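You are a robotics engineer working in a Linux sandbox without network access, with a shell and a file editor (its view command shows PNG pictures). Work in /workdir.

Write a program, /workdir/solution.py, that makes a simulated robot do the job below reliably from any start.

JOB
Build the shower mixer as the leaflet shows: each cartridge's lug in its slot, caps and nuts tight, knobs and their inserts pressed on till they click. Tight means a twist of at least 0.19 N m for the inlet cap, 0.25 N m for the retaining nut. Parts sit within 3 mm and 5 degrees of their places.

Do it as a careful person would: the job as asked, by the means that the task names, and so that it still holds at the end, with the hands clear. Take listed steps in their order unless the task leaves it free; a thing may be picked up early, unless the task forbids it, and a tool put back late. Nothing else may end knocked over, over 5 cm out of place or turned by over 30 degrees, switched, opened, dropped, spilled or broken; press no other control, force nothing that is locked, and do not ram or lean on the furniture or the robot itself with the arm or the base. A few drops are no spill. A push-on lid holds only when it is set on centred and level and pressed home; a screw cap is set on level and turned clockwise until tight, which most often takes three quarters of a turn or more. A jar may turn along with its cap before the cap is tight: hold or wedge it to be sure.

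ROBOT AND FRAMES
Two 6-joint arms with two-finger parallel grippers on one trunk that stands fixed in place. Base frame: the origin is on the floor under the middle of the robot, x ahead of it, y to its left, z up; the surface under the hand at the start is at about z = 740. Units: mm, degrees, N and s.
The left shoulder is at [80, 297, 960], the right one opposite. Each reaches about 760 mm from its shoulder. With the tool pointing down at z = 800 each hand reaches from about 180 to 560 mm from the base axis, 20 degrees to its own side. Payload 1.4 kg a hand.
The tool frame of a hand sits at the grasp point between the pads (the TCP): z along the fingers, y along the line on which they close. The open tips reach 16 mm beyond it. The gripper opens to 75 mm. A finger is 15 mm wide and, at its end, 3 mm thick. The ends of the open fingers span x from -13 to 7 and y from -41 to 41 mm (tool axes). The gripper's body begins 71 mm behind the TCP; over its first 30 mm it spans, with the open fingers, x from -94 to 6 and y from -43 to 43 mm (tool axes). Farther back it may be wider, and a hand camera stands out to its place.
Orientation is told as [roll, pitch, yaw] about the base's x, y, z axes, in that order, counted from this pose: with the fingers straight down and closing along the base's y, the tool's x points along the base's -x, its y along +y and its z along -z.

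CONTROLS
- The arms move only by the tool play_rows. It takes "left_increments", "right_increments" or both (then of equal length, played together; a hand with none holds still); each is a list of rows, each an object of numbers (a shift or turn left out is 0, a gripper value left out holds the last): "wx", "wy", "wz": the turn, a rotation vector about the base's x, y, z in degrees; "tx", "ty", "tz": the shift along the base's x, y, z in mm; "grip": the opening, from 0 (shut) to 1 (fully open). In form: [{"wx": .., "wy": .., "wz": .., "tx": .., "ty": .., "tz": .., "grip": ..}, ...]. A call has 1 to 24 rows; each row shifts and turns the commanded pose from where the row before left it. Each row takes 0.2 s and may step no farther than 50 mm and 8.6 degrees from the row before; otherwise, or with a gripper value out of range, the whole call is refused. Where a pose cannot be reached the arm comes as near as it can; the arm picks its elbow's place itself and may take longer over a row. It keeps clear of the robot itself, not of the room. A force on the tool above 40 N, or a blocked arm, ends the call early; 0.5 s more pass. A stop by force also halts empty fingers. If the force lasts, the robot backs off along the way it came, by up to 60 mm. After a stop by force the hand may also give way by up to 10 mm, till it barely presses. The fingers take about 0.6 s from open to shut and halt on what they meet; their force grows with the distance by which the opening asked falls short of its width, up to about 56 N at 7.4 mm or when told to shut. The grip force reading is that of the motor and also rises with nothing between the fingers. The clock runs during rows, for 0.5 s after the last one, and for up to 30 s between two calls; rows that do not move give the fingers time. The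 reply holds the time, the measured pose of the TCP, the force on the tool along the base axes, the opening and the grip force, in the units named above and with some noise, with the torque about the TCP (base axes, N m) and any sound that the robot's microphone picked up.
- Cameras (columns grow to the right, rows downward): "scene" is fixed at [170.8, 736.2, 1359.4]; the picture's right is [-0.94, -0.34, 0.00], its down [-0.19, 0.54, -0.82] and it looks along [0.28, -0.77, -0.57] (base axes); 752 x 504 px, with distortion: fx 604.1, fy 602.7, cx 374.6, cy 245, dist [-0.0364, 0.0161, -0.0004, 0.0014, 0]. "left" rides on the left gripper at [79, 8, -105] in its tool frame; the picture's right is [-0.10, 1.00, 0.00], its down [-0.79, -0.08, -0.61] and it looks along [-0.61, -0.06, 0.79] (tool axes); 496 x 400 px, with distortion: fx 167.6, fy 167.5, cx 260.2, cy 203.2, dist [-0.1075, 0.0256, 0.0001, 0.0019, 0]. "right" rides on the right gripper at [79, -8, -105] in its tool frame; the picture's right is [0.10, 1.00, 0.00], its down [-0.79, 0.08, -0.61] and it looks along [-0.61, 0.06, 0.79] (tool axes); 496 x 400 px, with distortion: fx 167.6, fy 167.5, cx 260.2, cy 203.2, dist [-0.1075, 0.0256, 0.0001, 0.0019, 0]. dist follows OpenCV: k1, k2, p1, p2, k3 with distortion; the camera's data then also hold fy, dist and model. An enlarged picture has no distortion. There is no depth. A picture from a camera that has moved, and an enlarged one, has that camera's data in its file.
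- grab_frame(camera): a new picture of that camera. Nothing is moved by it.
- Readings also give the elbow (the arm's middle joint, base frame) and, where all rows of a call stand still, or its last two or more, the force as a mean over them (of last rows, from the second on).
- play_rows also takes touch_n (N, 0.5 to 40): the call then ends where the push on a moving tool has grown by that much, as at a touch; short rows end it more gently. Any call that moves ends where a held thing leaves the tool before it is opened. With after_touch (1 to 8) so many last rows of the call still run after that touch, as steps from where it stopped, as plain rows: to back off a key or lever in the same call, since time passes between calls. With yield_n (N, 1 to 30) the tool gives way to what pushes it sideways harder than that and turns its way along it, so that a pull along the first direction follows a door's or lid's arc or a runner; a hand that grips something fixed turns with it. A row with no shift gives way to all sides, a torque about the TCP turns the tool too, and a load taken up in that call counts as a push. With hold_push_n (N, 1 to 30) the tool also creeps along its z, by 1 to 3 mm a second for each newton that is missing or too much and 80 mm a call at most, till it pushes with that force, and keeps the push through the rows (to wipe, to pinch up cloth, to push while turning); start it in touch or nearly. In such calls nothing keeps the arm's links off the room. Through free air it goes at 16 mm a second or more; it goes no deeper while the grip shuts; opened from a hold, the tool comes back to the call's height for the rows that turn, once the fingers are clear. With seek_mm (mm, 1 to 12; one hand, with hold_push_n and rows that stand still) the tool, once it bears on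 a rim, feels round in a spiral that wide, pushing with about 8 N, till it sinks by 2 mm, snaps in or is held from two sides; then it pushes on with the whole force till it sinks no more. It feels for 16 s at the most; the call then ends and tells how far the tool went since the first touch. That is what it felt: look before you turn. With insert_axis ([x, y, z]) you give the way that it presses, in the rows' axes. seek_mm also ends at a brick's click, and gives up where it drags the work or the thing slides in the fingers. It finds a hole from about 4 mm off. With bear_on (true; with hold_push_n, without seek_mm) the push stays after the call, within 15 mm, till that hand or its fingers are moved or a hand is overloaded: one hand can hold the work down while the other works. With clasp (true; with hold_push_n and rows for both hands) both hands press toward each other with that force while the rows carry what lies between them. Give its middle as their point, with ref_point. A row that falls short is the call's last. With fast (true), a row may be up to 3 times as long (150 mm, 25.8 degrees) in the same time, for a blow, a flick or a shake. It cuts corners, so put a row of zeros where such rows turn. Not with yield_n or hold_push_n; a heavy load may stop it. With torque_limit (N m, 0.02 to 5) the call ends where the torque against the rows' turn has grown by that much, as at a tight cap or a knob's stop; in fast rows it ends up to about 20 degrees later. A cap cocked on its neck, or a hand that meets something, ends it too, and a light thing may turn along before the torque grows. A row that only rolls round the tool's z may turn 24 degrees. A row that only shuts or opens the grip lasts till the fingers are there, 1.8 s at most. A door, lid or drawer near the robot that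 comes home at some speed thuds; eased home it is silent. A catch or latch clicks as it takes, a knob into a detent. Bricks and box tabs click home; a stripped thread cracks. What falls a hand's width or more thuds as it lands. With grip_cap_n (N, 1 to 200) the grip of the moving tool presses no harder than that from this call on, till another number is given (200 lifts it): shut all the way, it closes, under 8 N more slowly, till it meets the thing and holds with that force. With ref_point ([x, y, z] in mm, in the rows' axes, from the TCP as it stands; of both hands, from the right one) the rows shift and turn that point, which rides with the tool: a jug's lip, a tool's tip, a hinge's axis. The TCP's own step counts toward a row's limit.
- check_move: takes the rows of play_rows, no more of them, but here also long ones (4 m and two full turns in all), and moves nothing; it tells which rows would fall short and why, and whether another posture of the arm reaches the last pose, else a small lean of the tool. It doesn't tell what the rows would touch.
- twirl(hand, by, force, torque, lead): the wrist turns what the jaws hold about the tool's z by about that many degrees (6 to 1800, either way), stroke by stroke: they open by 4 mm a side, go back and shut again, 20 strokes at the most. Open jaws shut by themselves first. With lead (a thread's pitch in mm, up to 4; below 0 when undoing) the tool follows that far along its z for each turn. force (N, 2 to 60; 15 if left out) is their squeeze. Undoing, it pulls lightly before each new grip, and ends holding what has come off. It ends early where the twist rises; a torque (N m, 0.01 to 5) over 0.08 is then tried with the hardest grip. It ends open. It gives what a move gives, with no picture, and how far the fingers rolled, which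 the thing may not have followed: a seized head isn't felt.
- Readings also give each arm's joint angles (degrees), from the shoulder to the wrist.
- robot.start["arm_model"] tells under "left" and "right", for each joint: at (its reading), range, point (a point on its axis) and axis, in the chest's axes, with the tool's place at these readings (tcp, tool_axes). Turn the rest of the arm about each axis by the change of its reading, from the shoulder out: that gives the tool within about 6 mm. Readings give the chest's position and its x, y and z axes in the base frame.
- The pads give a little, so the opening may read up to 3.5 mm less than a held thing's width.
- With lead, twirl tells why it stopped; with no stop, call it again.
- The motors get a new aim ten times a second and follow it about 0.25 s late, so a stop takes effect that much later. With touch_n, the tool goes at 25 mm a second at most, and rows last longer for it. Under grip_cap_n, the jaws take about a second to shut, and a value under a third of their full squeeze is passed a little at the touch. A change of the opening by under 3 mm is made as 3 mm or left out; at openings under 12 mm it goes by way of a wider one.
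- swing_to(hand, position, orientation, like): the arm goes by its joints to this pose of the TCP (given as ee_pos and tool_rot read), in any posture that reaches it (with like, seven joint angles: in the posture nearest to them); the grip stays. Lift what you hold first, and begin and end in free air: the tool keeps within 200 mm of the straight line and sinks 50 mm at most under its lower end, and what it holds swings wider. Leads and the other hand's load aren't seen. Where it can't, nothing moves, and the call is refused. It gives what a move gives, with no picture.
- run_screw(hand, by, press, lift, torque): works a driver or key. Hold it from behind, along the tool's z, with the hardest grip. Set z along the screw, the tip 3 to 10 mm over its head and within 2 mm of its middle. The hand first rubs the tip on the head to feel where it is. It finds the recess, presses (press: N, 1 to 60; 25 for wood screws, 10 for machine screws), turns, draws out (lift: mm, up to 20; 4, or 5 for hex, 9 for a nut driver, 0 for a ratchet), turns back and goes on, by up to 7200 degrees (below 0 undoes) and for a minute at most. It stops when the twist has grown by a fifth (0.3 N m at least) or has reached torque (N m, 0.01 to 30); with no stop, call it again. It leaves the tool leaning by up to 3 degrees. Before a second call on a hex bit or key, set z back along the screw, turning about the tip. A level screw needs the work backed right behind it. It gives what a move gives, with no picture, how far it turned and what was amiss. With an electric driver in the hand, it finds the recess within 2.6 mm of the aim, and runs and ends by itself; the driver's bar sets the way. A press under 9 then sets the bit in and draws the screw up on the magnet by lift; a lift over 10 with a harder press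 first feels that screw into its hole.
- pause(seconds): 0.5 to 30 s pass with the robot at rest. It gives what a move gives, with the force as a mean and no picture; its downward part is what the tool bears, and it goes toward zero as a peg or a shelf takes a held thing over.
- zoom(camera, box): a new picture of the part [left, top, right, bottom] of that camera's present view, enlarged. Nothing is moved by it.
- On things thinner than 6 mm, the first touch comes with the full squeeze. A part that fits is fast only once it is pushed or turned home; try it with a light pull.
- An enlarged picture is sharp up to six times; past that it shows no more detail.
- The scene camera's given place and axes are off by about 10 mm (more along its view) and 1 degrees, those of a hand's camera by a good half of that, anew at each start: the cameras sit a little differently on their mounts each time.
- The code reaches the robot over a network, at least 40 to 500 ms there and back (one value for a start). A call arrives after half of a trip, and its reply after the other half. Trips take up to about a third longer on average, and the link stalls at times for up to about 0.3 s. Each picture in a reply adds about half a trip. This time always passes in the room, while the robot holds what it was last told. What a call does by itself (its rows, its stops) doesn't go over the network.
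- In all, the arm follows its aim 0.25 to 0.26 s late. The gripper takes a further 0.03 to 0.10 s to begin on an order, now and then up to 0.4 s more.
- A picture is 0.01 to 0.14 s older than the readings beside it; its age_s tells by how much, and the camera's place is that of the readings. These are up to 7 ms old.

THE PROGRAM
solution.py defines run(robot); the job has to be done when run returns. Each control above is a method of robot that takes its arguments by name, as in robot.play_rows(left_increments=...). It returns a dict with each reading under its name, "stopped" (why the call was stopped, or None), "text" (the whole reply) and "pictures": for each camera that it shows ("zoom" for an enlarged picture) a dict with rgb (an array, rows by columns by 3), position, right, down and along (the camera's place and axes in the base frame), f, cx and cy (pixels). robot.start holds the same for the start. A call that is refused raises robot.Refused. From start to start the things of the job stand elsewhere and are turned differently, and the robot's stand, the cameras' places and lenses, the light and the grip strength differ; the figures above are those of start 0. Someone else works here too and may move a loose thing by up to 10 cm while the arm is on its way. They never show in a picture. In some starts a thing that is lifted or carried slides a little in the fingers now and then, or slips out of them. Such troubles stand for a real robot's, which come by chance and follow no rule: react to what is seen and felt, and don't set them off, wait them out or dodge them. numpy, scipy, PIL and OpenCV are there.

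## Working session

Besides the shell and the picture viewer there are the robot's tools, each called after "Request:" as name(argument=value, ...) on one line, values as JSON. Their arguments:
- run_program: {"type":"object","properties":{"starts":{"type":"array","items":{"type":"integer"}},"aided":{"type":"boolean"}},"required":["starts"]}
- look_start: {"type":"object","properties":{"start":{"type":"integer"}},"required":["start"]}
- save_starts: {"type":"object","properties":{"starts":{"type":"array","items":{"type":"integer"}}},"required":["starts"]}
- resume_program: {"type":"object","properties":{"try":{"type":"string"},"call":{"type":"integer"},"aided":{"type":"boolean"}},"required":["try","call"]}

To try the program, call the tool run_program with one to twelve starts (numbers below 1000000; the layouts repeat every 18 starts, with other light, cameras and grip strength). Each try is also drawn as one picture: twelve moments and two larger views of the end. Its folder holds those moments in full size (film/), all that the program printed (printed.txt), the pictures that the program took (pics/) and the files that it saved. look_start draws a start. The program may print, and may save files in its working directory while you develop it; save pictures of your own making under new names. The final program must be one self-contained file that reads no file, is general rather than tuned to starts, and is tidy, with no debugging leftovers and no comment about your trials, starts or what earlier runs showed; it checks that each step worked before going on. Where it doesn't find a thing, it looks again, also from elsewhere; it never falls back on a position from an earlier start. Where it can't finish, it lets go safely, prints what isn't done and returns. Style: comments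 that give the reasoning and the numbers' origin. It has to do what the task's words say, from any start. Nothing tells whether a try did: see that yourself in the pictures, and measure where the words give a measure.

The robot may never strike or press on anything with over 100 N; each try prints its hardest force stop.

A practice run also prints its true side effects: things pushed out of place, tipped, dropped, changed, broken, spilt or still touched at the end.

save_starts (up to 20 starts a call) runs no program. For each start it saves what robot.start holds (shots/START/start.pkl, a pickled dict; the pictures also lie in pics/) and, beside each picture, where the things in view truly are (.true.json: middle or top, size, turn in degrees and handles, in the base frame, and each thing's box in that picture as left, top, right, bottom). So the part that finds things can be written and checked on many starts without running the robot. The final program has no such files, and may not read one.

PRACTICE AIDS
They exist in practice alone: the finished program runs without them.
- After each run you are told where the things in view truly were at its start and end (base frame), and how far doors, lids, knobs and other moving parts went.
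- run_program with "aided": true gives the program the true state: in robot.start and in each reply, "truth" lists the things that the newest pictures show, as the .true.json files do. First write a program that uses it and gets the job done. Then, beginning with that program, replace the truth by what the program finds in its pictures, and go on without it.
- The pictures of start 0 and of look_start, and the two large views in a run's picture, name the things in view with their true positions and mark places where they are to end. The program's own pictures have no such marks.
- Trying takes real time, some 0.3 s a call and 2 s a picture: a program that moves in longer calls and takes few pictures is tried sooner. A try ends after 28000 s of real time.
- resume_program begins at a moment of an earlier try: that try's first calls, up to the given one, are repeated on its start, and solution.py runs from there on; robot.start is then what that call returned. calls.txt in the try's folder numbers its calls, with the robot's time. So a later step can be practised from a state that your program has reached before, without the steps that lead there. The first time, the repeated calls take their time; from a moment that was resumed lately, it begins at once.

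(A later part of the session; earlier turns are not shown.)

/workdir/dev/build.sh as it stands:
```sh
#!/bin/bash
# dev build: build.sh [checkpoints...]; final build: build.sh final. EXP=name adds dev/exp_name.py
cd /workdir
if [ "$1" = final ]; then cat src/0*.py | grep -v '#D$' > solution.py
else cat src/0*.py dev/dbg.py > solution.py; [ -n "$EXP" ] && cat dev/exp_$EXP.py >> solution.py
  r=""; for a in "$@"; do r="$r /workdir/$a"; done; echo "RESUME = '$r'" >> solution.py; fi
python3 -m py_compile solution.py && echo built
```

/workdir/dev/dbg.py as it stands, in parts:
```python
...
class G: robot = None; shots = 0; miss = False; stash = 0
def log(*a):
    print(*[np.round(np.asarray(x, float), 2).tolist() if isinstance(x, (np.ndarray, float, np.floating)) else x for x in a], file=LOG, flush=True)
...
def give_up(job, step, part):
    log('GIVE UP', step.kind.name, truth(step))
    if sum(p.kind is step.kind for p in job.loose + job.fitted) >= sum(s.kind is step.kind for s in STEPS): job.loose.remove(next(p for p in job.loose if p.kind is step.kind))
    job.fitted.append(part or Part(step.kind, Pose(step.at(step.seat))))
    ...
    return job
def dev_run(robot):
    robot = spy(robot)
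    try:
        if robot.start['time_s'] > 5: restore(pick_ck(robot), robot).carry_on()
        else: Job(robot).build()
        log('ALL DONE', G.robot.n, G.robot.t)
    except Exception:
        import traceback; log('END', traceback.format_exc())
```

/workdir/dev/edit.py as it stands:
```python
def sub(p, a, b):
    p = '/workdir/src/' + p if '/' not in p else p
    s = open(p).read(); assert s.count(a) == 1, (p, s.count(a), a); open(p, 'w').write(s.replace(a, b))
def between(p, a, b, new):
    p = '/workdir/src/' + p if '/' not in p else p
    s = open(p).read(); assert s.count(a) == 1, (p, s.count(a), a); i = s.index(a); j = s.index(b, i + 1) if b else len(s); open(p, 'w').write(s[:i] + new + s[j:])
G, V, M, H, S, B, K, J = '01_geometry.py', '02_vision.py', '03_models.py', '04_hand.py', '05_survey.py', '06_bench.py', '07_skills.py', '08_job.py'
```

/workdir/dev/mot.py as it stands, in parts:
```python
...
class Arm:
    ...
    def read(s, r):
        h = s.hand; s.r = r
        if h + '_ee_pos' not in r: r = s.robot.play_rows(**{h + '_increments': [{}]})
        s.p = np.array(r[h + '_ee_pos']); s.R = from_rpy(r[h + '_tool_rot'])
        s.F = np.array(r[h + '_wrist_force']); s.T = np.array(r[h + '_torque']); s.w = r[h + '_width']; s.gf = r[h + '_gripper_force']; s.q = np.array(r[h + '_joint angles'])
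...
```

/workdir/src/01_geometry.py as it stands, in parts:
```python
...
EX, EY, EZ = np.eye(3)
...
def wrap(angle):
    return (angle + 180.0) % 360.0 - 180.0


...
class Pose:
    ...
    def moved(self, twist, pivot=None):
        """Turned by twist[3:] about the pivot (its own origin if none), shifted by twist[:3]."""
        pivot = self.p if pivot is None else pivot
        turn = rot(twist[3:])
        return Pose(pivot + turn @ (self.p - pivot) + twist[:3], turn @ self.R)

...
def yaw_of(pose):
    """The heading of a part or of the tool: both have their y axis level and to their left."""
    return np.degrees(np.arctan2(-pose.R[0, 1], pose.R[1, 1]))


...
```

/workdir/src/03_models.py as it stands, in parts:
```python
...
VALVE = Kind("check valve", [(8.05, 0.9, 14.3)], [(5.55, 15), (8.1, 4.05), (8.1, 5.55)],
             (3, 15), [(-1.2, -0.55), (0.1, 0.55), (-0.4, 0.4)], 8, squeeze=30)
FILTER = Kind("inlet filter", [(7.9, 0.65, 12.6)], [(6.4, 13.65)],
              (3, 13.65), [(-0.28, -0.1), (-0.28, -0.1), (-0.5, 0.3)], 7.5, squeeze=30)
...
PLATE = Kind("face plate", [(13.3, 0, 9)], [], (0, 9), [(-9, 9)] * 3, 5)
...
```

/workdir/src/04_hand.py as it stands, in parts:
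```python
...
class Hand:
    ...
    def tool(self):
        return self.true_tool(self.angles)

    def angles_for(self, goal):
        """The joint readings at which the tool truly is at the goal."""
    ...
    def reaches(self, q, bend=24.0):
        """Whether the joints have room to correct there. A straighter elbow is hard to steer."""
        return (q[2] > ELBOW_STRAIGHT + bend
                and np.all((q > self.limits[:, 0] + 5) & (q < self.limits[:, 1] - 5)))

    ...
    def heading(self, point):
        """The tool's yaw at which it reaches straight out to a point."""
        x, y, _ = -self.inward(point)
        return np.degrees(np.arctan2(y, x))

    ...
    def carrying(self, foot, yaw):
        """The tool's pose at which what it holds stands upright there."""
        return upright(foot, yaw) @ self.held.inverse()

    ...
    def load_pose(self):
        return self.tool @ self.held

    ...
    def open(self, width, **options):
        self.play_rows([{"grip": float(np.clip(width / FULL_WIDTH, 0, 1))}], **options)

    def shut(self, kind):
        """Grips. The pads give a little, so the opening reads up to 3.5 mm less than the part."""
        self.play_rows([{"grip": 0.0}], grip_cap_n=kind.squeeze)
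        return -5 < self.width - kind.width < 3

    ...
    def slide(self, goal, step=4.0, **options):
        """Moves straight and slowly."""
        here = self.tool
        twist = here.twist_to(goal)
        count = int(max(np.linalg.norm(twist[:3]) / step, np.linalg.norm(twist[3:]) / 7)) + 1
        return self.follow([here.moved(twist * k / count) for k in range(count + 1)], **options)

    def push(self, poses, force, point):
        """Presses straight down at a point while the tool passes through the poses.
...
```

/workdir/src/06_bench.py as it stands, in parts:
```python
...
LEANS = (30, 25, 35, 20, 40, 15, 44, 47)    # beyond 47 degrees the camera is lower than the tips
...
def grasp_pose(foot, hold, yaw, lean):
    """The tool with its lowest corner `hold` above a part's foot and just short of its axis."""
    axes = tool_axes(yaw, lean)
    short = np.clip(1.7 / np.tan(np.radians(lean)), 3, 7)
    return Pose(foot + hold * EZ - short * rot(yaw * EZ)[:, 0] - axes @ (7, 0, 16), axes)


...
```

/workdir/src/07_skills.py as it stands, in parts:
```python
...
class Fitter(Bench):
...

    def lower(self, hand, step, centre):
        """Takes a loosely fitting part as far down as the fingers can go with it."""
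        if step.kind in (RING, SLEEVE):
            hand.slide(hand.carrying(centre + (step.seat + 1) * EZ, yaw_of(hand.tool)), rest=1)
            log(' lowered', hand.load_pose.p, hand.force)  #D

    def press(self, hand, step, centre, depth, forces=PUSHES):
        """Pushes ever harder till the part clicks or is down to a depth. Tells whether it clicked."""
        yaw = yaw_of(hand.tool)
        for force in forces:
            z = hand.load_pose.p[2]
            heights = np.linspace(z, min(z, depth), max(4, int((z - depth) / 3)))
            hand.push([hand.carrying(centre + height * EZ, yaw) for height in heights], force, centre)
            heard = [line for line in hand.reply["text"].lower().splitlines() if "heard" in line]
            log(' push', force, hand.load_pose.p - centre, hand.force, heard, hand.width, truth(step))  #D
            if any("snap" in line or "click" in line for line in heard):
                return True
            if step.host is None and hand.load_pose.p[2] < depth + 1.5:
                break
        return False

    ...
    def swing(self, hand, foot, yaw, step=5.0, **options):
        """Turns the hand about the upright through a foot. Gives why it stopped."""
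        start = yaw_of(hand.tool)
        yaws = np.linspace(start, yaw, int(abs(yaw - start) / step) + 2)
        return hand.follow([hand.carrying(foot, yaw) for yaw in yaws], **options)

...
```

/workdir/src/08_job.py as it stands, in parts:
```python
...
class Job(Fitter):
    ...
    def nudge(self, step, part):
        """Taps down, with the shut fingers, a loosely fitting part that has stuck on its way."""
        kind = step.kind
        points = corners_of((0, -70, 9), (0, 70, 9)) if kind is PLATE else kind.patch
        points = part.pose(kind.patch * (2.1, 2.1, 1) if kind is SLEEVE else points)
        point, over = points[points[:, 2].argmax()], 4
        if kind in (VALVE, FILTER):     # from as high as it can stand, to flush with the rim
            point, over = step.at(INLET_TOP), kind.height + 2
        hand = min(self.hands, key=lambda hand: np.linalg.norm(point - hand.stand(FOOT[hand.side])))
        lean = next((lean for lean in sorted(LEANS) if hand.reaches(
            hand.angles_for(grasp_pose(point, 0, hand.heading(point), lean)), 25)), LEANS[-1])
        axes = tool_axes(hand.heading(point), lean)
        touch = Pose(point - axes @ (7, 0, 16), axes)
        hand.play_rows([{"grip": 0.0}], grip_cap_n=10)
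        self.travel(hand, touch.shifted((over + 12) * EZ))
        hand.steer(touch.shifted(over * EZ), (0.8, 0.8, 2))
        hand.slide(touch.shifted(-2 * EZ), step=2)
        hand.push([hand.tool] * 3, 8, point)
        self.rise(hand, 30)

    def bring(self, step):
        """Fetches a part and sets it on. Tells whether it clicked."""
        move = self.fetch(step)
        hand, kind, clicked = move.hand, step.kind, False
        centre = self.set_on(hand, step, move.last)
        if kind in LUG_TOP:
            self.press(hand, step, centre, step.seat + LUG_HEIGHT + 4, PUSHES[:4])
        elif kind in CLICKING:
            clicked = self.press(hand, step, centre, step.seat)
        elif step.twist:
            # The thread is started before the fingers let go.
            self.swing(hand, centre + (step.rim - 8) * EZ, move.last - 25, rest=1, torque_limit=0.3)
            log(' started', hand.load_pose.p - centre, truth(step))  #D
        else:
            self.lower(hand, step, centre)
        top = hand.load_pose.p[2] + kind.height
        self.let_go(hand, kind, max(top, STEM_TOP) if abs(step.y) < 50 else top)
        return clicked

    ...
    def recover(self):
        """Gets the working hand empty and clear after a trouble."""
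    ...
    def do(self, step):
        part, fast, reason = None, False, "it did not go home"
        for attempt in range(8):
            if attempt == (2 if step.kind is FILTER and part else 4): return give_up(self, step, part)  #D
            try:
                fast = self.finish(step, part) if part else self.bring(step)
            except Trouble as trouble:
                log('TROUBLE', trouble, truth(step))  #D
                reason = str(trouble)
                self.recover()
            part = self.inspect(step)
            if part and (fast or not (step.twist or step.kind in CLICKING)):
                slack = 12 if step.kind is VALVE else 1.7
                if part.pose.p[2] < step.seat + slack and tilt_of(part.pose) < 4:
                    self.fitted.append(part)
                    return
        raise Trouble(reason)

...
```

Request:
resume_program(try="045_start2", call=144, aided=true)

```text
start 2: the program ran to its end; ended at 454 s after 143 calls; force stops 0; side effects: none; picture: runs/053_start2/film.png
truly, at the start (base frame, mm): check valve middle [383.0, -52.0, 748.0], turned 134.0 degrees; inlet filter middle [517.0, -127.0, 747.0], turned 18.0 degrees; check valve middle [350.0, 176.0, 748.0], turned 57.0 degrees; inlet filter middle [520.0, -239.0, 747.0], turned -59.0 degrees; thermostatic cartridge middle [395.0, 220.0, 780.0], turned 21.0 degrees; trim sleeve middle [476.0, 272.0, 761.0], turned 0.0 degrees; diverter cartridge middle [637.0, -74.0, 774.0], turned 73.0 degrees; trim sleeve middle [604.0, -161.0, 761.0], turned -96.0 degrees; temperature stop ring middle [384.0, 340.0, 745.0], turned -174.0 degrees; face plate middle [453.0, 51.0, 744.0], turned -87.0 degrees; inlet cap middle [637.0,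 87.0, 750.0], turned -122.0 degrees; inlet cap middle [369.0, -100.0, 750.0], turned 26.0 degrees; retaining nut middle [583.0, 232.0, 746.0], turned -156.0 degrees; temperature knob middle [336.0, 259.0, 756.0], turned -166.0 degrees; knob insert middle [394.0, 279.0, 748.0], turned 153.0 degrees; retaining nut middle [355.0, -208.0, 746.0], turned -148.0 degrees
truly, at the end (base frame, mm): check valve middle [570.0, -54.0, 774.0], turned 122.0 degrees; inlet filter middle [571.0, 134.0, 788.0], turned 58.0 degrees; check valve middle [570.0, 133.0, 774.0], turned 60.0 degrees; inlet filter middle [571.0, -54.0, 794.0], turned -38.0 degrees; thermostatic cartridge middle [395.0, 220.0, 780.0], turned 21.0 degrees; trim sleeve middle [476.0, 272.0, 761.0], turned 0.0 degrees; diverter cartridge middle [637.0, -74.0, 774.0], turned 73.0 degrees; trim sleeve middle [604.0, -161.0, 761.0], turned -96.0 degrees; temperature stop ring middle [384.0, 340.0, 745.0], turned -174.0 degrees; face plate middle [453.0, 51.0, 744.0], turned -87.0 degrees; inlet cap middle [637.0, 87.0, 750.0], turned -122.0 degrees; inlet cap middle [369.0, -100.0, 750.0], turned 26.0 degrees; retaining nut middle [583.0, 232.0, 746.0], turned -156.0 degrees; temperature knob middle [336.0, 259.0, 756.0], turned -166.0 degrees; knob insert middle [394.0, 279.0, 748.0], turned 153.0 degrees; retaining nut middle [355.0, -208.0, 746.0], turned -148.0 degrees
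```

```bash
cd /workdir; ls -la --time-style=full-iso runs | tail -3; for r in $(ls runs | tail -2); do echo "## $r"; grep -v "^ fix\|^ hold\|steered\|^    \[s\|^ down\|^ shut\|^ see\|^ hover\|^ swept" runs/$r/log.txt | tr -d ',' | cut -c1-170; done
```

```text
drwxr-xr-x  4 agent agent 4096 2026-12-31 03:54:07.338220319 +0000 051_start5
drwxr-xr-x  4 agent agent 4096 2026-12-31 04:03:42.918244596 +0000 052_start0
drwxr-xr-x  4 agent agent 4096 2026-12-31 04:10:04.990260712 +0000 053_start2
## 052_start0
=== STEP 2
PICK inlet filter [-257.17 104.68 -0.0] left 30 -42.49 -25.16 0.83
 SET inlet filter 0 [0.7 0.59 -1.64] beyond -0.95 [-1.7 0.4 2.4] 0.61 T [571 134 50.0]/27.0/1
 WIG [0.71 0.14 -1.79] beyond -1.06 [-2.3 0.2 2.6] 0.55 T [571 134 50.0]/27.0/1
released 0 T [571 134 50.0]/27.0/1
 turned T [571 134 50.0]/23.0/1
released 1 T [571 134 50.0]/23.0/1
 turned T [570 133 51.0]/17.0/1
released 2 T [570 134 42.0]/23.0/4
up T [570 134 42.0]/23.0/4
 at 9.0 [-0.17 -0.04 7.73] T [570 134 42.0]/23.0/4
 at 7.5 [-0.38 0.25 6.84] T [570 134 42.0]/23.0/4
 at 6.0 [0.05 0.01 6.63] T [570 134 42.0]/23.0/4
 at 4.5 [2.7 -0.31 7.19] T [570 134 42.0]/23.0/4
 at 3.0 [0.56 0.34 4.53] T [570 134 42.0]/23.0/4
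 at 1.5 [-0.13 0.09 2.24] T [570 134 42.0]/23.0/4
 at 0.0 [0.87 -0.01 2.11] T [570 134 42.0]/23.0/4
 at -1.5 [1.28 -0.03 2.21] T [570 134 42.0]/23.0/4
 at -3.0 [2.55 -0.38 1.69] T [570 134 42.0]/23.0/4
off T [570 134 42.0]/23.0/4
=== STEP 3
PICK inlet filter [-189.92 -90.15 0.0] right 30 45.17 21.64 1.06
 SET inlet filter 0 [-0.24 0.36 -0.33] beyond -0.41 [-1.3 -0.2 3.6] 0.83 T [570 134 42.0]/23.0/4 [569 -54 51.0]/-35.0/2
 WIG [0.03 0.27 -0.22] beyond -0.17 [-2.6 -1.1 1.5] 0.96 T [570 134 42.0]/23.0/4 [569 -54 51.0]/-35.0/2
released 0 T [570 134 42.0]/23.0/4 [569 -54 51.0]/-35.0/2
up T [570 134 42.0]/23.0/4 [569 -54 51.0]/-35.0/2
 at 9.0 [2.13 1.36 12.2] T [570 134 42.0]/23.0/4 [570 -54 51.0]/-35.0/4
 at 7.5 [2.11 1.01 10.79] T [570 134 42.0]/23.0/4 [570 -54 50.0]/-35.0/5
 at 6.0 [2.65 1.24 11.08] T [570 134 42.0]/23.0/4 [570 -54 50.0]/-35.0/5
 at 4.5 [3.2 1.73 10.07] T [570 134 42.0]/23.0/4 [570 -54 50.0]/-35.0/6
 at 3.0 [3.66 2.15 9.65] T [570 134 42.0]/23.0/4 [570 -54 50.0]/-35.0/8
 at 1.5 [3.85 2.15 9.55] T [570 134 42.0]/23.0/4 [570 -54 49.0]/-35.0/9
 at 0.0 [1.98 1.42 3.08] T [570 134 42.0]/23.0/4 [570 -54 41.0]/-35.0/8
 at -1.5 [1.15 0.44 1.47] T [570 134 42.0]/23.0/4 [570 -54 41.0]/-35.0/8
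 at -3.0 [2.26 1.1 1.86] T [570 134 42.0]/23.0/4 [570 -54 41.0]/-35.0/8
off T [570 134 42.0]/23.0/4 [570 -54 41.0]/-35.0/8
## 053_start2
=== STEP 2
PICK inlet filter [-53.3 -167.37 0.0] left 40 -40.55 -11.99 2.99
 SET inlet filter 0 [-0.13 -0.42 -2.38] beyond -2.25 [-2.0 1.1 4.1] 0.3 T [570 133 49.0]/45.0/1
 WIG [-0.24 -0.11 -2.84] beyond -2.72 [-0.2 1.3 1.6] 0.28 T [571 134 49.0]/45.0/1
released 0 T [570 134 41.0]/57.0/0
up T [570 134 41.0]/57.0/0
 at 9.0 [-1.12 -0.46 9.22] T [570 134 41.0]/57.0/0
 at 7.5 [-1.72 0.14 7.52] T [570 134 41.0]/57.0/0
 at 6.0 [-1.43 -0.08 6.1] T [570 134 41.0]/57.0/0
 at 4.5 [-1.45 -0.21 3.53] T [570 134 41.0]/57.0/0
 at 3.0 [-1.22 0.38 2.7] T [570 134 41.0]/57.0/0
 at 1.5 [-0.75 -0.08 0.53] T [570 134 41.0]/57.0/0
 at 0.0 [0.53 0.02 0.36] T [571 134 41.0]/57.0/0
 at -1.5 [1.07 -0.88 0.26] T [571 134 41.0]/58.0/0
 at -3.0 [1.47 -0.67 0.15] T [571 134 41.0]/58.0/0
off T [571 134 41.0]/58.0/0
=== STEP 3
PICK inlet filter [-51.22 -280.72 0.0] right 30 -0.49 20.18 0.91
 SET inlet filter 0 [0.81 -0.06 -0.23] beyond 0.25 [-1.7 -0.9 1.8] 0.74 T [571 134 41.0]/58.0/0 [571 -53 51.0]/-38.0/1
 WIG [0.72 0.37 0.07] beyond 0.45 [-1.4 -1.0 3.3] 0.73 T [571 134 41.0]/58.0/0 [571 -53 51.0]/-38.0/2
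released 0 T [571 134 41.0]/58.0/0 [571 -53 51.0]/-38.0/2
up T [571 134 41.0]/58.0/0 [571 -53 51.0]/-38.0/2
 at 9.0 [0.56 -0.39 11.45] T [571 134 41.0]/58.0/0 [571 -53 51.0]/-38.0/2
 at 7.5 [0.34 -0.21 11.28] T [571 134 41.0]/58.0/0 [571 -53 51.0]/-38.0/2
 at 6.0 [1.29 -0.01 10.56] T [571 134 41.0]/58.0/0 [571 -53 51.0]/-38.0/2
 at 4.5 [1.71 0.44 10.63] T [571 134 41.0]/58.0/0 [571 -53 51.0]/-38.0/2
 at 3.0 [2.46 0.85 10.58] T [571 134 41.0]/58.0/0 [571 -53 51.0]/-38.0/2
 at 1.5 [3.75 1.9 10.21] T [571 134 41.0]/58.0/0 [571 -53 51.0]/-38.0/2
 at 0.0 [4.05 1.88 10.31] T [571 134 41.0]/58.0/0 [571 -53 51.0]/-38.0/3
 at -1.5 [4.99 1.99 10.16] T [571 134 41.0]/58.0/0 [571 -53 51.0]/-38.0/3
 at -3.0 [3.67 1.64 5.73] T [571 134 41.0]/58.0/0 [571 -54 47.0]/-38.0/3
off T [571 134 41.0]/58.0/0 [571 -54 47.0]/-38.0/3
```

```bash
cd /workdir; python3 - <<'E'
exec(open('dev/edit.py').read())
between(K, '    def lower(self, hand, step, centre):', '    def press(self', '''    def drop_in(self, hand, kind):
        """Lets a part fall down its bore. While it binds there, it is turned a little further."""
        foot = hand.load_pose.p + EZ
        way = 1 if wrap(hand.heading(foot) - yaw_of(hand.tool)) > 0 else -1
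        for turn in (2, 8, 8, 8, 8, 8, 8):
            self.swing(hand, foot, yaw_of(hand.tool) + way * turn, step=2, rest=1)
            hand.open(kind.width + 4)
            if not hand.shut(kind):
                log(' dropped', hand.width)  #D
                break
            log(' binds', hand.width)  #D

    def lower(self, hand, step, centre):
        """Takes a loosely fitting part as far down as the fingers can go with it."""
        hand.slide(hand.carrying(centre + (step.seat + 1) * EZ, yaw_of(hand.tool)), rest=1)
        log(' lowered', hand.load_pose.p, hand.force)  #D

''')
sub(J, '''        else:
            self.lower(hand, step, centre)
''', '''        elif kind in (VALVE, FILTER):
            self.drop_in(hand, kind)
        elif kind is not PLATE:
            self.lower(hand, step, centre)
''')
sub(J, '''        lean = next((lean for lean in sorted(LEANS) if hand.reaches(
            hand.angles_for(grasp_pose(point, 0, hand.heading(point), lean)), 25)), LEANS[-1])
''', '''        lean = next((lean for lean in range(25, 47, 3) if hand.reaches(
            hand.angles_for(grasp_pose(point, 0, hand.heading(point), lean)), 38)), 47)
''')
sub(J, '''        hand.push([hand.tool] * 3, 8, point)
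''', '''        turns = np.r_[0:-16:-3, -15:16:3] * (kind in (VALVE, FILTER))
        hand.push([hand.tool.moved(np.r_[0, 0, 0, 0, 0, turn], point) for turn in turns], 4, point)
''')
sub(J, '''            if attempt == (2 if step.kind is FILTER and part else 4): return give_up(self, step, part)  #D
''', '''            if attempt == 4: return give_up(self, step, part)  #D
''')
sub('dev/dbg.py', 'def dev_run(', '''_do = Job.do
def _guarded(self, step):
    try: _do(self, step)
    except Exception:
        import traceback; log('CRASH', traceback.format_exc()[-700:]); G.crashes = getattr(G, 'crashes', 0) + 1
        if G.crashes > 3: raise
        with suppress(Exception): self.recover()
        give_up(self, step, None)
Job.do = _guarded
def dev_run(''')
E
dev/build.sh
```

```text
built
```

Request:
run_program(starts=[0,1,2,3,4,5], aided=true)

```text
start 0: the program ran to its end; ended at 2145 s after 1357 calls; force stops 0; side effects: none; picture: runs/054_start0/film.png
truly, at the start (base frame, mm): check valve middle [393.0, 251.0, 748.0], turned -77.0 degrees; inlet filter middle [314.0, 142.0, 747.0], turned 10.0 degrees; check valve middle [501.0, -183.0, 748.0], turned 107.0 degrees; inlet filter middle [382.0, -52.0, 747.0], turned -11.0 degrees; thermostatic cartridge middle [360.0, 203.0, 780.0], turned -5.0 degrees; trim sleeve middle [585.0, 321.0, 761.0], turned -146.0 degrees; diverter cartridge middle [639.0, 24.0, 774.0], turned 0.0 degrees; trim sleeve middle [640.0, -227.0, 761.0], turned -32.0 degrees; temperature stop ring middle [632.0, 219.0, 745.0], turned 90.0 degrees; face plate middle [450.0, 52.0, 744.0], turned 90.0 degrees; inlet cap middle [353.0, -111.0, 750.0], turned -145.0 degrees; inlet cap middle [370.0, -6.0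, 750.0], turned -165.0 degrees; retaining nut middle [566.0, 241.0, 746.0], turned -91.0 degrees; temperature knob middle [469.0, 274.0, 756.0], turned 125.0 degrees; knob insert middle [370.0, 306.0, 748.0], turned 172.0 degrees; retaining nut middle [344.0, -197.0, 746.0], turned 71.0 degrees
truly, at the end (base frame, mm): check valve middle [569.0, 134.0, 774.0], turned -80.0 degrees; inlet filter middle [570.0, 134.0, 788.0], turned 52.0 degrees; check valve middle [570.0, -55.0, 774.0], turned 102.0 degrees; inlet filter middle [570.0, -54.0, 788.0], turned -15.0 degrees; thermostatic cartridge middle [569.0, 77.0, 806.0], turned -87.0 degrees; trim sleeve middle [571.0, 77.0, 809.0], turned -171.0 degrees; diverter cartridge middle [569.0, 3.0, 812.0], turned -85.0 degrees; trim sleeve middle [571.0, 3.0, 809.0], turned -6.0 degrees; temperature stop ring middle [569.0, 78.0, 816.0], turned 75.0 degrees; face plate middle [571.0, 39.0, 818.0], turned 90.0 degrees; inlet cap middle [570.0, -54.0, 799.0], turned -156.0 degrees; inlet cap middle [570.0, 134.0, 799.0], turned -138.0 degrees; retaining nut middle [570.0, 77.0, 804.0], turned -112.0 degrees; temperature knob middle [570.0, 77.0, 847.0], turned 108.0 degrees; knob insert middle [570.0, 77.0, 864.0], turned 163.0 degrees; retaining nut middle [570.0, 3.0, 804.0], turned 99.0 degrees

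start 1: the program ran to its end; ended at 3144 s after 2034 calls; force stops 0; side effects: none; picture: runs/054_start1/film.png
truly, at the start (base frame, mm): check valve middle [587.0, -49.0, 748.0], turned -37.0 degrees; inlet filter middle [295.0, 68.0, 747.0], turned -144.0 degrees; check valve middle [505.0, 279.0, 748.0], turned -19.0 degrees; inlet filter middle [358.0, 154.0, 747.0], turned 105.0 degrees; thermostatic cartridge middle [617.0, 290.0, 780.0], turned 101.0 degrees; trim sleeve middle [322.0, 253.0, 761.0], turned -141.0 degrees; diverter cartridge middle [349.0, -132.0, 774.0], turned 76.0 degrees; trim sleeve middle [418.0, -178.0, 761.0], turned -86.0 degrees; temperature stop ring middle [316.0, 4.0, 745.0], turned -165.0 degrees; face plate middle [417.0, 5.0, 744.0], turned -90.0 degrees; inlet cap middle [368.0, -267.0, 750.0], turned -32.0 degrees; inlet cap middle [326.0, -67.0, 750.0], turned 88.0 degrees; retaining nut middle [592.0, 228.0, 746.0], turned 86.0 degrees; temperature knob middle [446.0, 242.0, 756.0], turned 83.0 degrees; knob insert middle [357.0, 114.0, 748.0], turned 2.0 degrees; retaining nut middle [440.0, -240.0, 746.0], turned 85.0 degrees
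truly, at the end (base frame, mm): inlet filter middle [520.0, -104.0, 788.0], turned -165.0 degrees; inlet filter middle [520.0, 84.0, 788.0], turned 65.0 degrees; trim sleeve middle [322.0, 253.0, 761.0], turned -141.0 degrees; diverter cartridge middle [518.0, -47.0, 812.0], turned -95.0 degrees; trim sleeve middle [521.0, 27.0, 809.0], turned -63.0 degrees; temperature stop ring middle [520.0, 27.0, 816.0], turned -145.0 degrees; face plate middle [521.0, -10.0, 817.0], turned -92.0 degrees; inlet cap middle [520.0, -104.0, 799.0], turned -14.0 degrees; inlet cap middle [520.0, 84.0, 799.0], turned 125.0 degrees; temperature knob middle [519.0, 27.0, 847.0], turned 58.0 degrees; knob insert middle [519.0, 27.0, 864.0], turned 4.0 degrees; retaining nut middle [520.0, -47.0, 804.0], turned 86.0 degrees; flow knob middle [520.0, -47.0, 844.0], turned 12.0 degrees; knob insert middle [520.0, -47.0, 858.0], turned -27.0 degrees; round vent middle [317.0, -422.0, 750.0], turned -90.0 degrees; rose cover middle [320.0, -512.0, 747.0], turned -90.0 degrees

start 2: the program ran to its end; ended at 4896 s after 2827 calls; force stops 0; side effects: none; picture: runs/054_start2/film.png
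truly, at the start (base frame, mm): check valve middle [383.0, -52.0, 748.0], turned 134.0 degrees; inlet filter middle [517.0, -127.0, 747.0], turned 18.0 degrees; check valve middle [350.0, 176.0, 748.0], turned 57.0 degrees; inlet filter middle [520.0, -239.0, 747.0], turned -59.0 degrees; thermostatic cartridge middle [395.0, 220.0, 780.0], turned 21.0 degrees; trim sleeve middle [476.0, 272.0, 761.0], turned 0.0 degrees; diverter cartridge middle [637.0, -74.0, 774.0], turned 73.0 degrees; trim sleeve middle [604.0, -161.0, 761.0], turned -96.0 degrees; temperature stop ring middle [384.0, 340.0, 745.0], turned -174.0 degrees; face plate middle [453.0, 51.0, 744.0], turned -87.0 degrees; inlet cap middle [637.0, 87.0, 750.0], turned -122.0 degrees; inlet cap middle [369.0, -100.0, 750.0], turned 26.0 degrees; retaining nut middle [583.0, 232.0, 746.0], turned -156.0 degrees; temperature knob middle [336.0, 259.0, 756.0], turned -166.0 degrees; knob insert middle [394.0, 279.0, 748.0], turned 153.0 degrees; retaining nut middle [355.0, -208.0, 746.0], turned -148.0 degrees
truly, at the end (base frame, mm): check valve middle [570.0, -54.0, 774.0], turned 116.0 degrees; inlet filter middle [570.0, 134.0, 788.0], turned 45.0 degrees; check valve middle [570.0, 134.0, 774.0], turned 46.0 degrees; inlet filter middle [570.0, -54.0, 788.0], turned -106.0 degrees; thermostatic cartridge middle [570.0, 77.0, 812.0], turned -135.0 degrees; trim sleeve middle [571.0, 77.0, 809.0], turned -26.0 degrees; diverter cartridge middle [569.0, 3.0, 812.0], turned -87.0 degrees; trim sleeve middle [570.0, 3.0, 809.0], turned -79.0 degrees; temperature stop ring middle [571.0, 75.0, 820.0], turned -138.0 degrees; face plate middle [571.0, 40.0, 818.0], turned -91.0 degrees; inlet cap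 middle [570.0, 134.0, 799.0], turned -131.0 degrees; inlet cap middle [570.0, -54.0, 799.0], turned 21.0 degrees; retaining nut middle [570.0, 3.0, 804.0], turned 145.0 degrees; temperature knob middle [573.0, 75.0, 853.0], turned 176.0 degrees; knob insert middle [434.0, -41.0, 748.0], turned 108.0 degrees; retaining nut middle [355.0, -208.0, 746.0], turned -148.0 degrees

start 3: the program ran to its end; ended at 2399 s after 1249 calls; force stops 0; side effects: none; picture: runs/054_start3/film.png
truly, at the start (base frame, mm): check valve middle [625.0, 294.0, 748.0], turned 44.0 degrees; inlet filter middle [327.0, 3.0, 747.0], turned 143.0 degrees; check valve middle [632.0, 13.0, 748.0], turned 25.0 degrees; inlet filter middle [475.0, 257.0, 747.0], turned -87.0 degrees; thermostatic cartridge middle [494.0, 44.0, 780.0], turned 130.0 degrees; trim sleeve middle [556.0, 251.0, 761.0], turned 29.0 degrees; diverter cartridge middle [677.0, -209.0, 774.0], turned -166.0 degrees; trim sleeve middle [541.0, -267.0, 761.0], turned -92.0 degrees; temperature stop ring middle [622.0, 216.0, 745.0], turned 93.0 degrees; face plate middle [412.0, 40.0, 744.0], turned -82.0 degrees; inlet cap middle [488.0, -139.0, 750.0], turned 80.0 degrees; inlet cap middle [368.0, -199.0, 750.0], turned -91.0 degrees; retaining nut middle [482.0, 201.0, 746.0], turned 120.0 degrees; temperature knob middle [414.0, 285.0, 756.0], turned 10.0 degrees; knob insert middle [358.0, 214.0, 748.0], turned -16.0 degrees; retaining nut middle [570.0, -189.0, 746.0], turned -180.0 degrees
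truly, at the end (base frame, mm): inlet filter middle [570.0, -54.0, 788.0], turned 110.0 degrees; inlet filter middle [569.0, 133.0, 788.0], turned -82.0 degrees; thermostatic cartridge middle [568.0, 77.0, 806.0], turned -89.0 degrees; trim sleeve middle [571.0, 76.0, 809.0], turned 9.0 degrees; diverter cartridge middle [568.0, 3.0, 812.0], turned -92.0 degrees; trim sleeve middle [571.0, 3.0, 809.0], turned -54.0 degrees; temperature stop ring middle [569.0, 77.0, 816.0], turned 76.0 degrees; face plate middle [571.0, 39.0, 818.0], turned -90.0 degrees; inlet cap middle [570.0, 134.0, 799.0], turned 109.0 degrees; inlet cap middle [570.0, -54.0, 799.0], turned -75.0 degrees; retaining nut middle [570.0, 77.0, 804.0], turned 105.0 degrees; temperature knob middle [570.0, 77.0, 847.0], turned -14.0 degrees; knob insert middle [570.0, 77.0, 864.0], turned -26.0 degrees; retaining nut middle [570.0, 3.0, 804.0], turned -162.0 degrees; flow knob middle [570.0, 3.0, 844.0], turned -1.0 degrees; knob insert middle [570.0, 3.0, 858.0], turned -5.0 degrees

start 4: the program ran to its end; ended at 2468 s after 1199 calls; force stops 0; side effects: none; picture: runs/054_start4/film.png
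truly, at the start (base frame, mm): check valve middle [448.0, -94.0, 748.0], turned 103.0 degrees; inlet filter middle [345.0, 154.0, 747.0], turned -66.0 degrees; check valve middle [416.0, 242.0, 748.0], turned 51.0 degrees; inlet filter middle [430.0, -199.0, 747.0], turned -176.0 degrees; thermostatic cartridge middle [640.0, 27.0, 780.0], turned -5.0 degrees; trim sleeve middle [635.0, 284.0, 761.0], turned -92.0 degrees; diverter cartridge middle [387.0, -113.0, 774.0], turned 34.0 degrees; trim sleeve middle [622.0, -227.0, 761.0], turned -150.0 degrees; temperature stop ring middle [428.0, 334.0, 745.0], turned -56.0 degrees; face plate middle [444.0, 71.0, 744.0], turned -89.0 degrees; inlet cap middle [345.0, 102.0, 750.0], turned -18.0 degrees; inlet cap middle [345.0, 274.0, 750.0], turned -26.0 degrees; retaining nut middle [493.0, 227.0, 746.0], turned 85.0 degrees; temperature knob middle [525.0, 327.0, 756.0], turned -27.0 degrees; knob insert middle [586.0, 226.0, 748.0], turned 58.0 degrees; retaining nut middle [364.0, -268.0, 746.0], turned -150.0 degrees
truly, at the end (base frame, mm): check valve middle [570.0, -54.0, 774.0], turned 101.0 degrees; inlet filter middle [571.0, 134.0, 788.0], turned -48.0 degrees; check valve middle [570.0, 134.0, 774.0], turned 42.0 degrees; inlet filter middle [570.0, -54.0, 788.0], turned -167.0 degrees; trim sleeve middle [571.0, 77.0, 809.0], turned -115.0 degrees; diverter cartridge middle [568.0, 3.0, 812.0], turned -92.0 degrees; trim sleeve middle [570.0, 3.0, 809.0], turned -124.0 degrees; temperature stop ring middle [570.0, 77.0, 816.0], turned -84.0 degrees; face plate middle [571.0, 39.0, 818.0], turned -91.0 degrees; inlet cap middle [570.0, -54.0, 799.0], turned -48.0 degrees; inlet cap middle [570.0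, 134.0, 799.0], turned -38.0 degrees; retaining nut middle [570.0, 77.0, 804.0], turned 70.0 degrees; temperature knob middle [569.0, 77.0, 847.0], turned -54.0 degrees; knob insert middle [569.0, 77.0, 864.0], turned 42.0 degrees; retaining nut middle [570.0, 3.0, 804.0], turned -127.0 degrees; flow knob middle [569.0, 3.0, 844.0], turned 141.0 degrees

start 5: the program ran to its end; ended at 2266 s after 1418 calls; force stops 0; side effects: none; picture: runs/054_start5/film.png
truly, at the start (base frame, mm): check valve middle [512.0, 193.0, 748.0], turned 2.0 degrees; inlet filter middle [416.0, -331.0, 747.0], turned 8.0 degrees; check valve middle [547.0, 122.0, 748.0], turned -6.0 degrees; inlet filter middle [331.0, -43.0, 747.0], turned 118.0 degrees; thermostatic cartridge middle [482.0, 48.0, 780.0], turned -83.0 degrees; trim sleeve middle [687.0, 232.0, 761.0], turned 107.0 degrees; diverter cartridge middle [362.0, -207.0, 774.0], turned -5.0 degrees; trim sleeve middle [524.0, -334.0, 761.0], turned 15.0 degrees; temperature stop ring middle [407.0, 207.0, 745.0], turned -89.0 degrees; face plate middle [441.0, -131.0, 744.0], turned -85.0 degrees; inlet cap middle [643.0, -52.0, 750.0], turned 114.0 degrees; inlet cap middle [638.0, -122.0, 750.0], turned -128.0 degrees; retaining nut middle [612.0, 100.0, 746.0], turned 157.0 degrees; temperature knob middle [475.0, 126.0, 756.0], turned -43.0 degrees; knob insert middle [614.0, 192.0, 748.0], turned 120.0 degrees; retaining nut middle [629.0, -267.0, 746.0], turned 112.0 degrees
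truly, at the end (base frame, mm): inlet filter middle [570.0, -154.0, 789.0], turned 36.0 degrees; check valve middle [570.0, -154.0, 774.0], turned -56.0 degrees; inlet filter middle [570.0, 34.0, 788.0], turned -172.0 degrees; thermostatic cartridge middle [568.0, -23.0, 806.0], turned -92.0 degrees; trim sleeve middle [571.0, -23.0, 809.0], turned 56.0 degrees; diverter cartridge middle [568.0, -97.0, 812.0], turned -88.0 degrees; trim sleeve middle [571.0, -97.0, 809.0], turned 43.0 degrees; temperature stop ring middle [569.0, -23.0, 816.0], turned -117.0 degrees; face plate middle [571.0, -60.0, 818.0], turned -90.0 degrees; inlet cap middle [570.0, 34.0, 799.0], turned 145.0 degrees; inlet cap middle [570.0, -154.0, 799.0], turned -107.0 degrees; retaining nut middle [570.0, -23.0, 804.0], turned 165.0 degrees; temperature knob middle [570.0, -23.0, 847.0], turned -60.0 degrees; knob insert middle [570.0, -23.0, 864.0], turned 108.0 degrees; retaining nut middle [570.0, -97.0, 804.0], turned 136.0 degrees; flow knob middle [569.0, -97.0, 844.0], turned -41.0 degrees
```

```bash
cd /workdir; for r in $(ls runs | tail -6); do echo "## $r"; grep "^=== STEP\|GIVE UP\|CRASH\|TROUBLE\|ALL DONE\|^END\|Error\|left the" runs/$r/log.txt | awk '/^=== STEP/{printf "%s@%d ", $3, $(NF-2); next} {print "\n   " $0}' | cut -c1-170; echo; done
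```

```text
## 054_start0
0@54 1@130 2@193 3@269 4@346 5@557 6@776 7@984 8@1111 9@1342 10@1596 11@1650 12@1703 
   GIVE UP trim sleeve T [571, 77, 48.0]/-171.0/0 [571, 3, 48.0]/-7.0/0
13@1832 14@1903 15@1966 16@2028 17@2082 
   ALL DONE 1357 2145.3

## 054_start1
0@57 1@139 
   TROUBLE the check valve would not go into its place T [521, -104, 61.0]/-17.0/1 [520, 84, 26.0]/-44.0/0
2@380 3@489 4@546 5@766 6@977 7@1121 8@1281 9@1577 10@1815 11@1890 12@1945 
   TROUBLE no trim sleeve was found T [519, 26, 48.0]/-69.0/0

   TROUBLE no trim sleeve was found T [519, 26, 48.0]/-69.0/0

   TROUBLE no trim sleeve was found T [519, 26, 48.0]/-69.0/0

   TROUBLE no trim sleeve was found T [519, 26, 48.0]/-69.0/0

   GIVE UP trim sleeve T [519, 26, 48.0]/-69.0/0
13@2513 
   TROUBLE the face plate would not go into its place T [522, -9, 95.0]/-90.0/1
14@2840 15@2899 16@2968 17@3044 
   ALL DONE 2034 3144.3

## 054_start2
0@70 1@149 2@219 3@297 
      TEXT 217 stopped in row 3 (right hand): the held thing left the tool; the commanded pose is now the measured one

     STOP right stopped in row 3 (right hand): the held thing left the tool; the commanded pose is now the measured one [1.4, -0.2, -0.2] [-0.05, 0.0, -0.03]

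   TROUBLE the right arm was stopped on its way T [570, 134, 41.0]/45.0/0 [613, -227, 37.0]/-51.0/0
4@475 5@720 6@954 
   TROUBLE the thermostatic cartridge is not between the fingers T [571, 77, 33.0]/148.0/1

      TEXT 681 stopped in row 8 (left hand): the held thing left the tool; the commanded pose is now the measured one

     STOP left stopped in row 8 (left hand): the held thing left the tool; the commanded pose is now the measured one [-0.4, 0.4, -0.4] [0.02, 0.01, -0.04]

   TROUBLE the thermostatic cartridge is not between the fingers T [570, 78, 33.0]/154.0/1

   TROUBLE the thermostatic cartridge is not between the fingers T [569, 77, 33.0]/-140.0/1

   GIVE UP thermostatic cartridge T [569, 77, 33.0]/-140.0/1
7@1408 
   GIVE UP diverter cartridge T [568, 2, 38.0]/-87.0/3
8@1647 
   TROUBLE the retaining nut would not go into its place T [573, 75, 76.0]/-171.0/1

   TROUBLE the retaining nut would not go into its place T [572, 76, 73.0]/-169.0/1

   TROUBLE the retaining nut would not go into its place T [573, 75, 74.0]/-169.0/1

   TROUBLE the retaining nut would not go into its place T [567, 78, 72.0]/-169.0/3

   GIVE UP retaining nut T 
9@2602 
      TEXT 1488 stopped in row 5 (right hand): the held thing left the tool; the commanded pose is now the measured one

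     STOP right stopped in row 5 (right hand): the held thing left the tool; the commanded pose is now the measured one [0.1, 0.5, -1.1] [-0.01, -0.03, 0.0]

   TROUBLE the retaining nut has slipped out of the fingers T 
10@2917 
      TEXT 1640 heard: thud stopped in row 9 (left hand): the held thing left the tool; the commanded pose is now the measured one

     STOP left stopped in row 9 (left hand): the held thing left the tool; the commanded pose is now the measured one [-2.1, 0.0, -0.1] [-0.01, -0.03, 0.03]

   TROUBLE the left arm was stopped on its way T 

   GIVE UP temperature stop ring T [570, 75, 74.0]/-144.0/3
11@3113 12@3194 13@3275 14@3346 
   GIVE UP temperature knob T [572, 74, 95.0]/169.0/3
15@3502 16@3591 
   TROUBLE the red knob insert would not go into its place T [567, 72, 134.0]/159.0/2

   TROUBLE the red knob insert would not go into its place T [571, 68, 131.0]/121.0/4

      TEXT 2345 heard: thud stopped in row 24 (right hand): the held thing left the tool; the commanded pose is now the measured one

     STOP right stopped in row 24 (right hand): the held thing left the tool; the commanded pose is now the measured one [0.1, -0.3, 0.2] [-0.01, 0.01, -0.05]

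   TROUBLE the right arm was stopped on its way T 

   TROUBLE no hand can get at the red knob insert T 

   GIVE UP red knob insert T 
17@4172 
   TROUBLE the blue knob insert could not be picked up T 

   TROUBLE the blue knob insert could not be picked up T 

   TROUBLE the blue knob insert could not be picked up T 

   TROUBLE the blue knob insert could not be picked up T 

   GIVE UP blue knob insert T 

   ALL DONE 2827 4895.6

## 054_start3
0@72 1@168 2@249 3@369 4@441 5@665 6@903 7@1035 8@1249 9@1494 10@1815 11@1891 12@1951 13@2033 14@2100 15@2167 16@2246 17@2318 
   ALL DONE 1249 2399.2

## 054_start4
0@91 1@179 2@247 3@321 4@397 5@657 6@904 7@1043 8@1182 9@1459 10@1787 11@1864 12@1929 13@2029 14@2104 15@2180 16@2299 17@2374 
   ALL DONE 1199 2468.2

## 054_start5
0@57 1@135 2@291 3@373 4@441 5@662 6@872 7@1059 8@1174 9@1390 10@1628 11@1682 12@1745 
   GIVE UP trim sleeve T [570, -23, 48.0]/54.0/0 [570, -98, 48.0]/43.0/0
13@1897 14@1957 15@2031 16@2088 17@2158 
   ALL DONE 1418 2266.4
```

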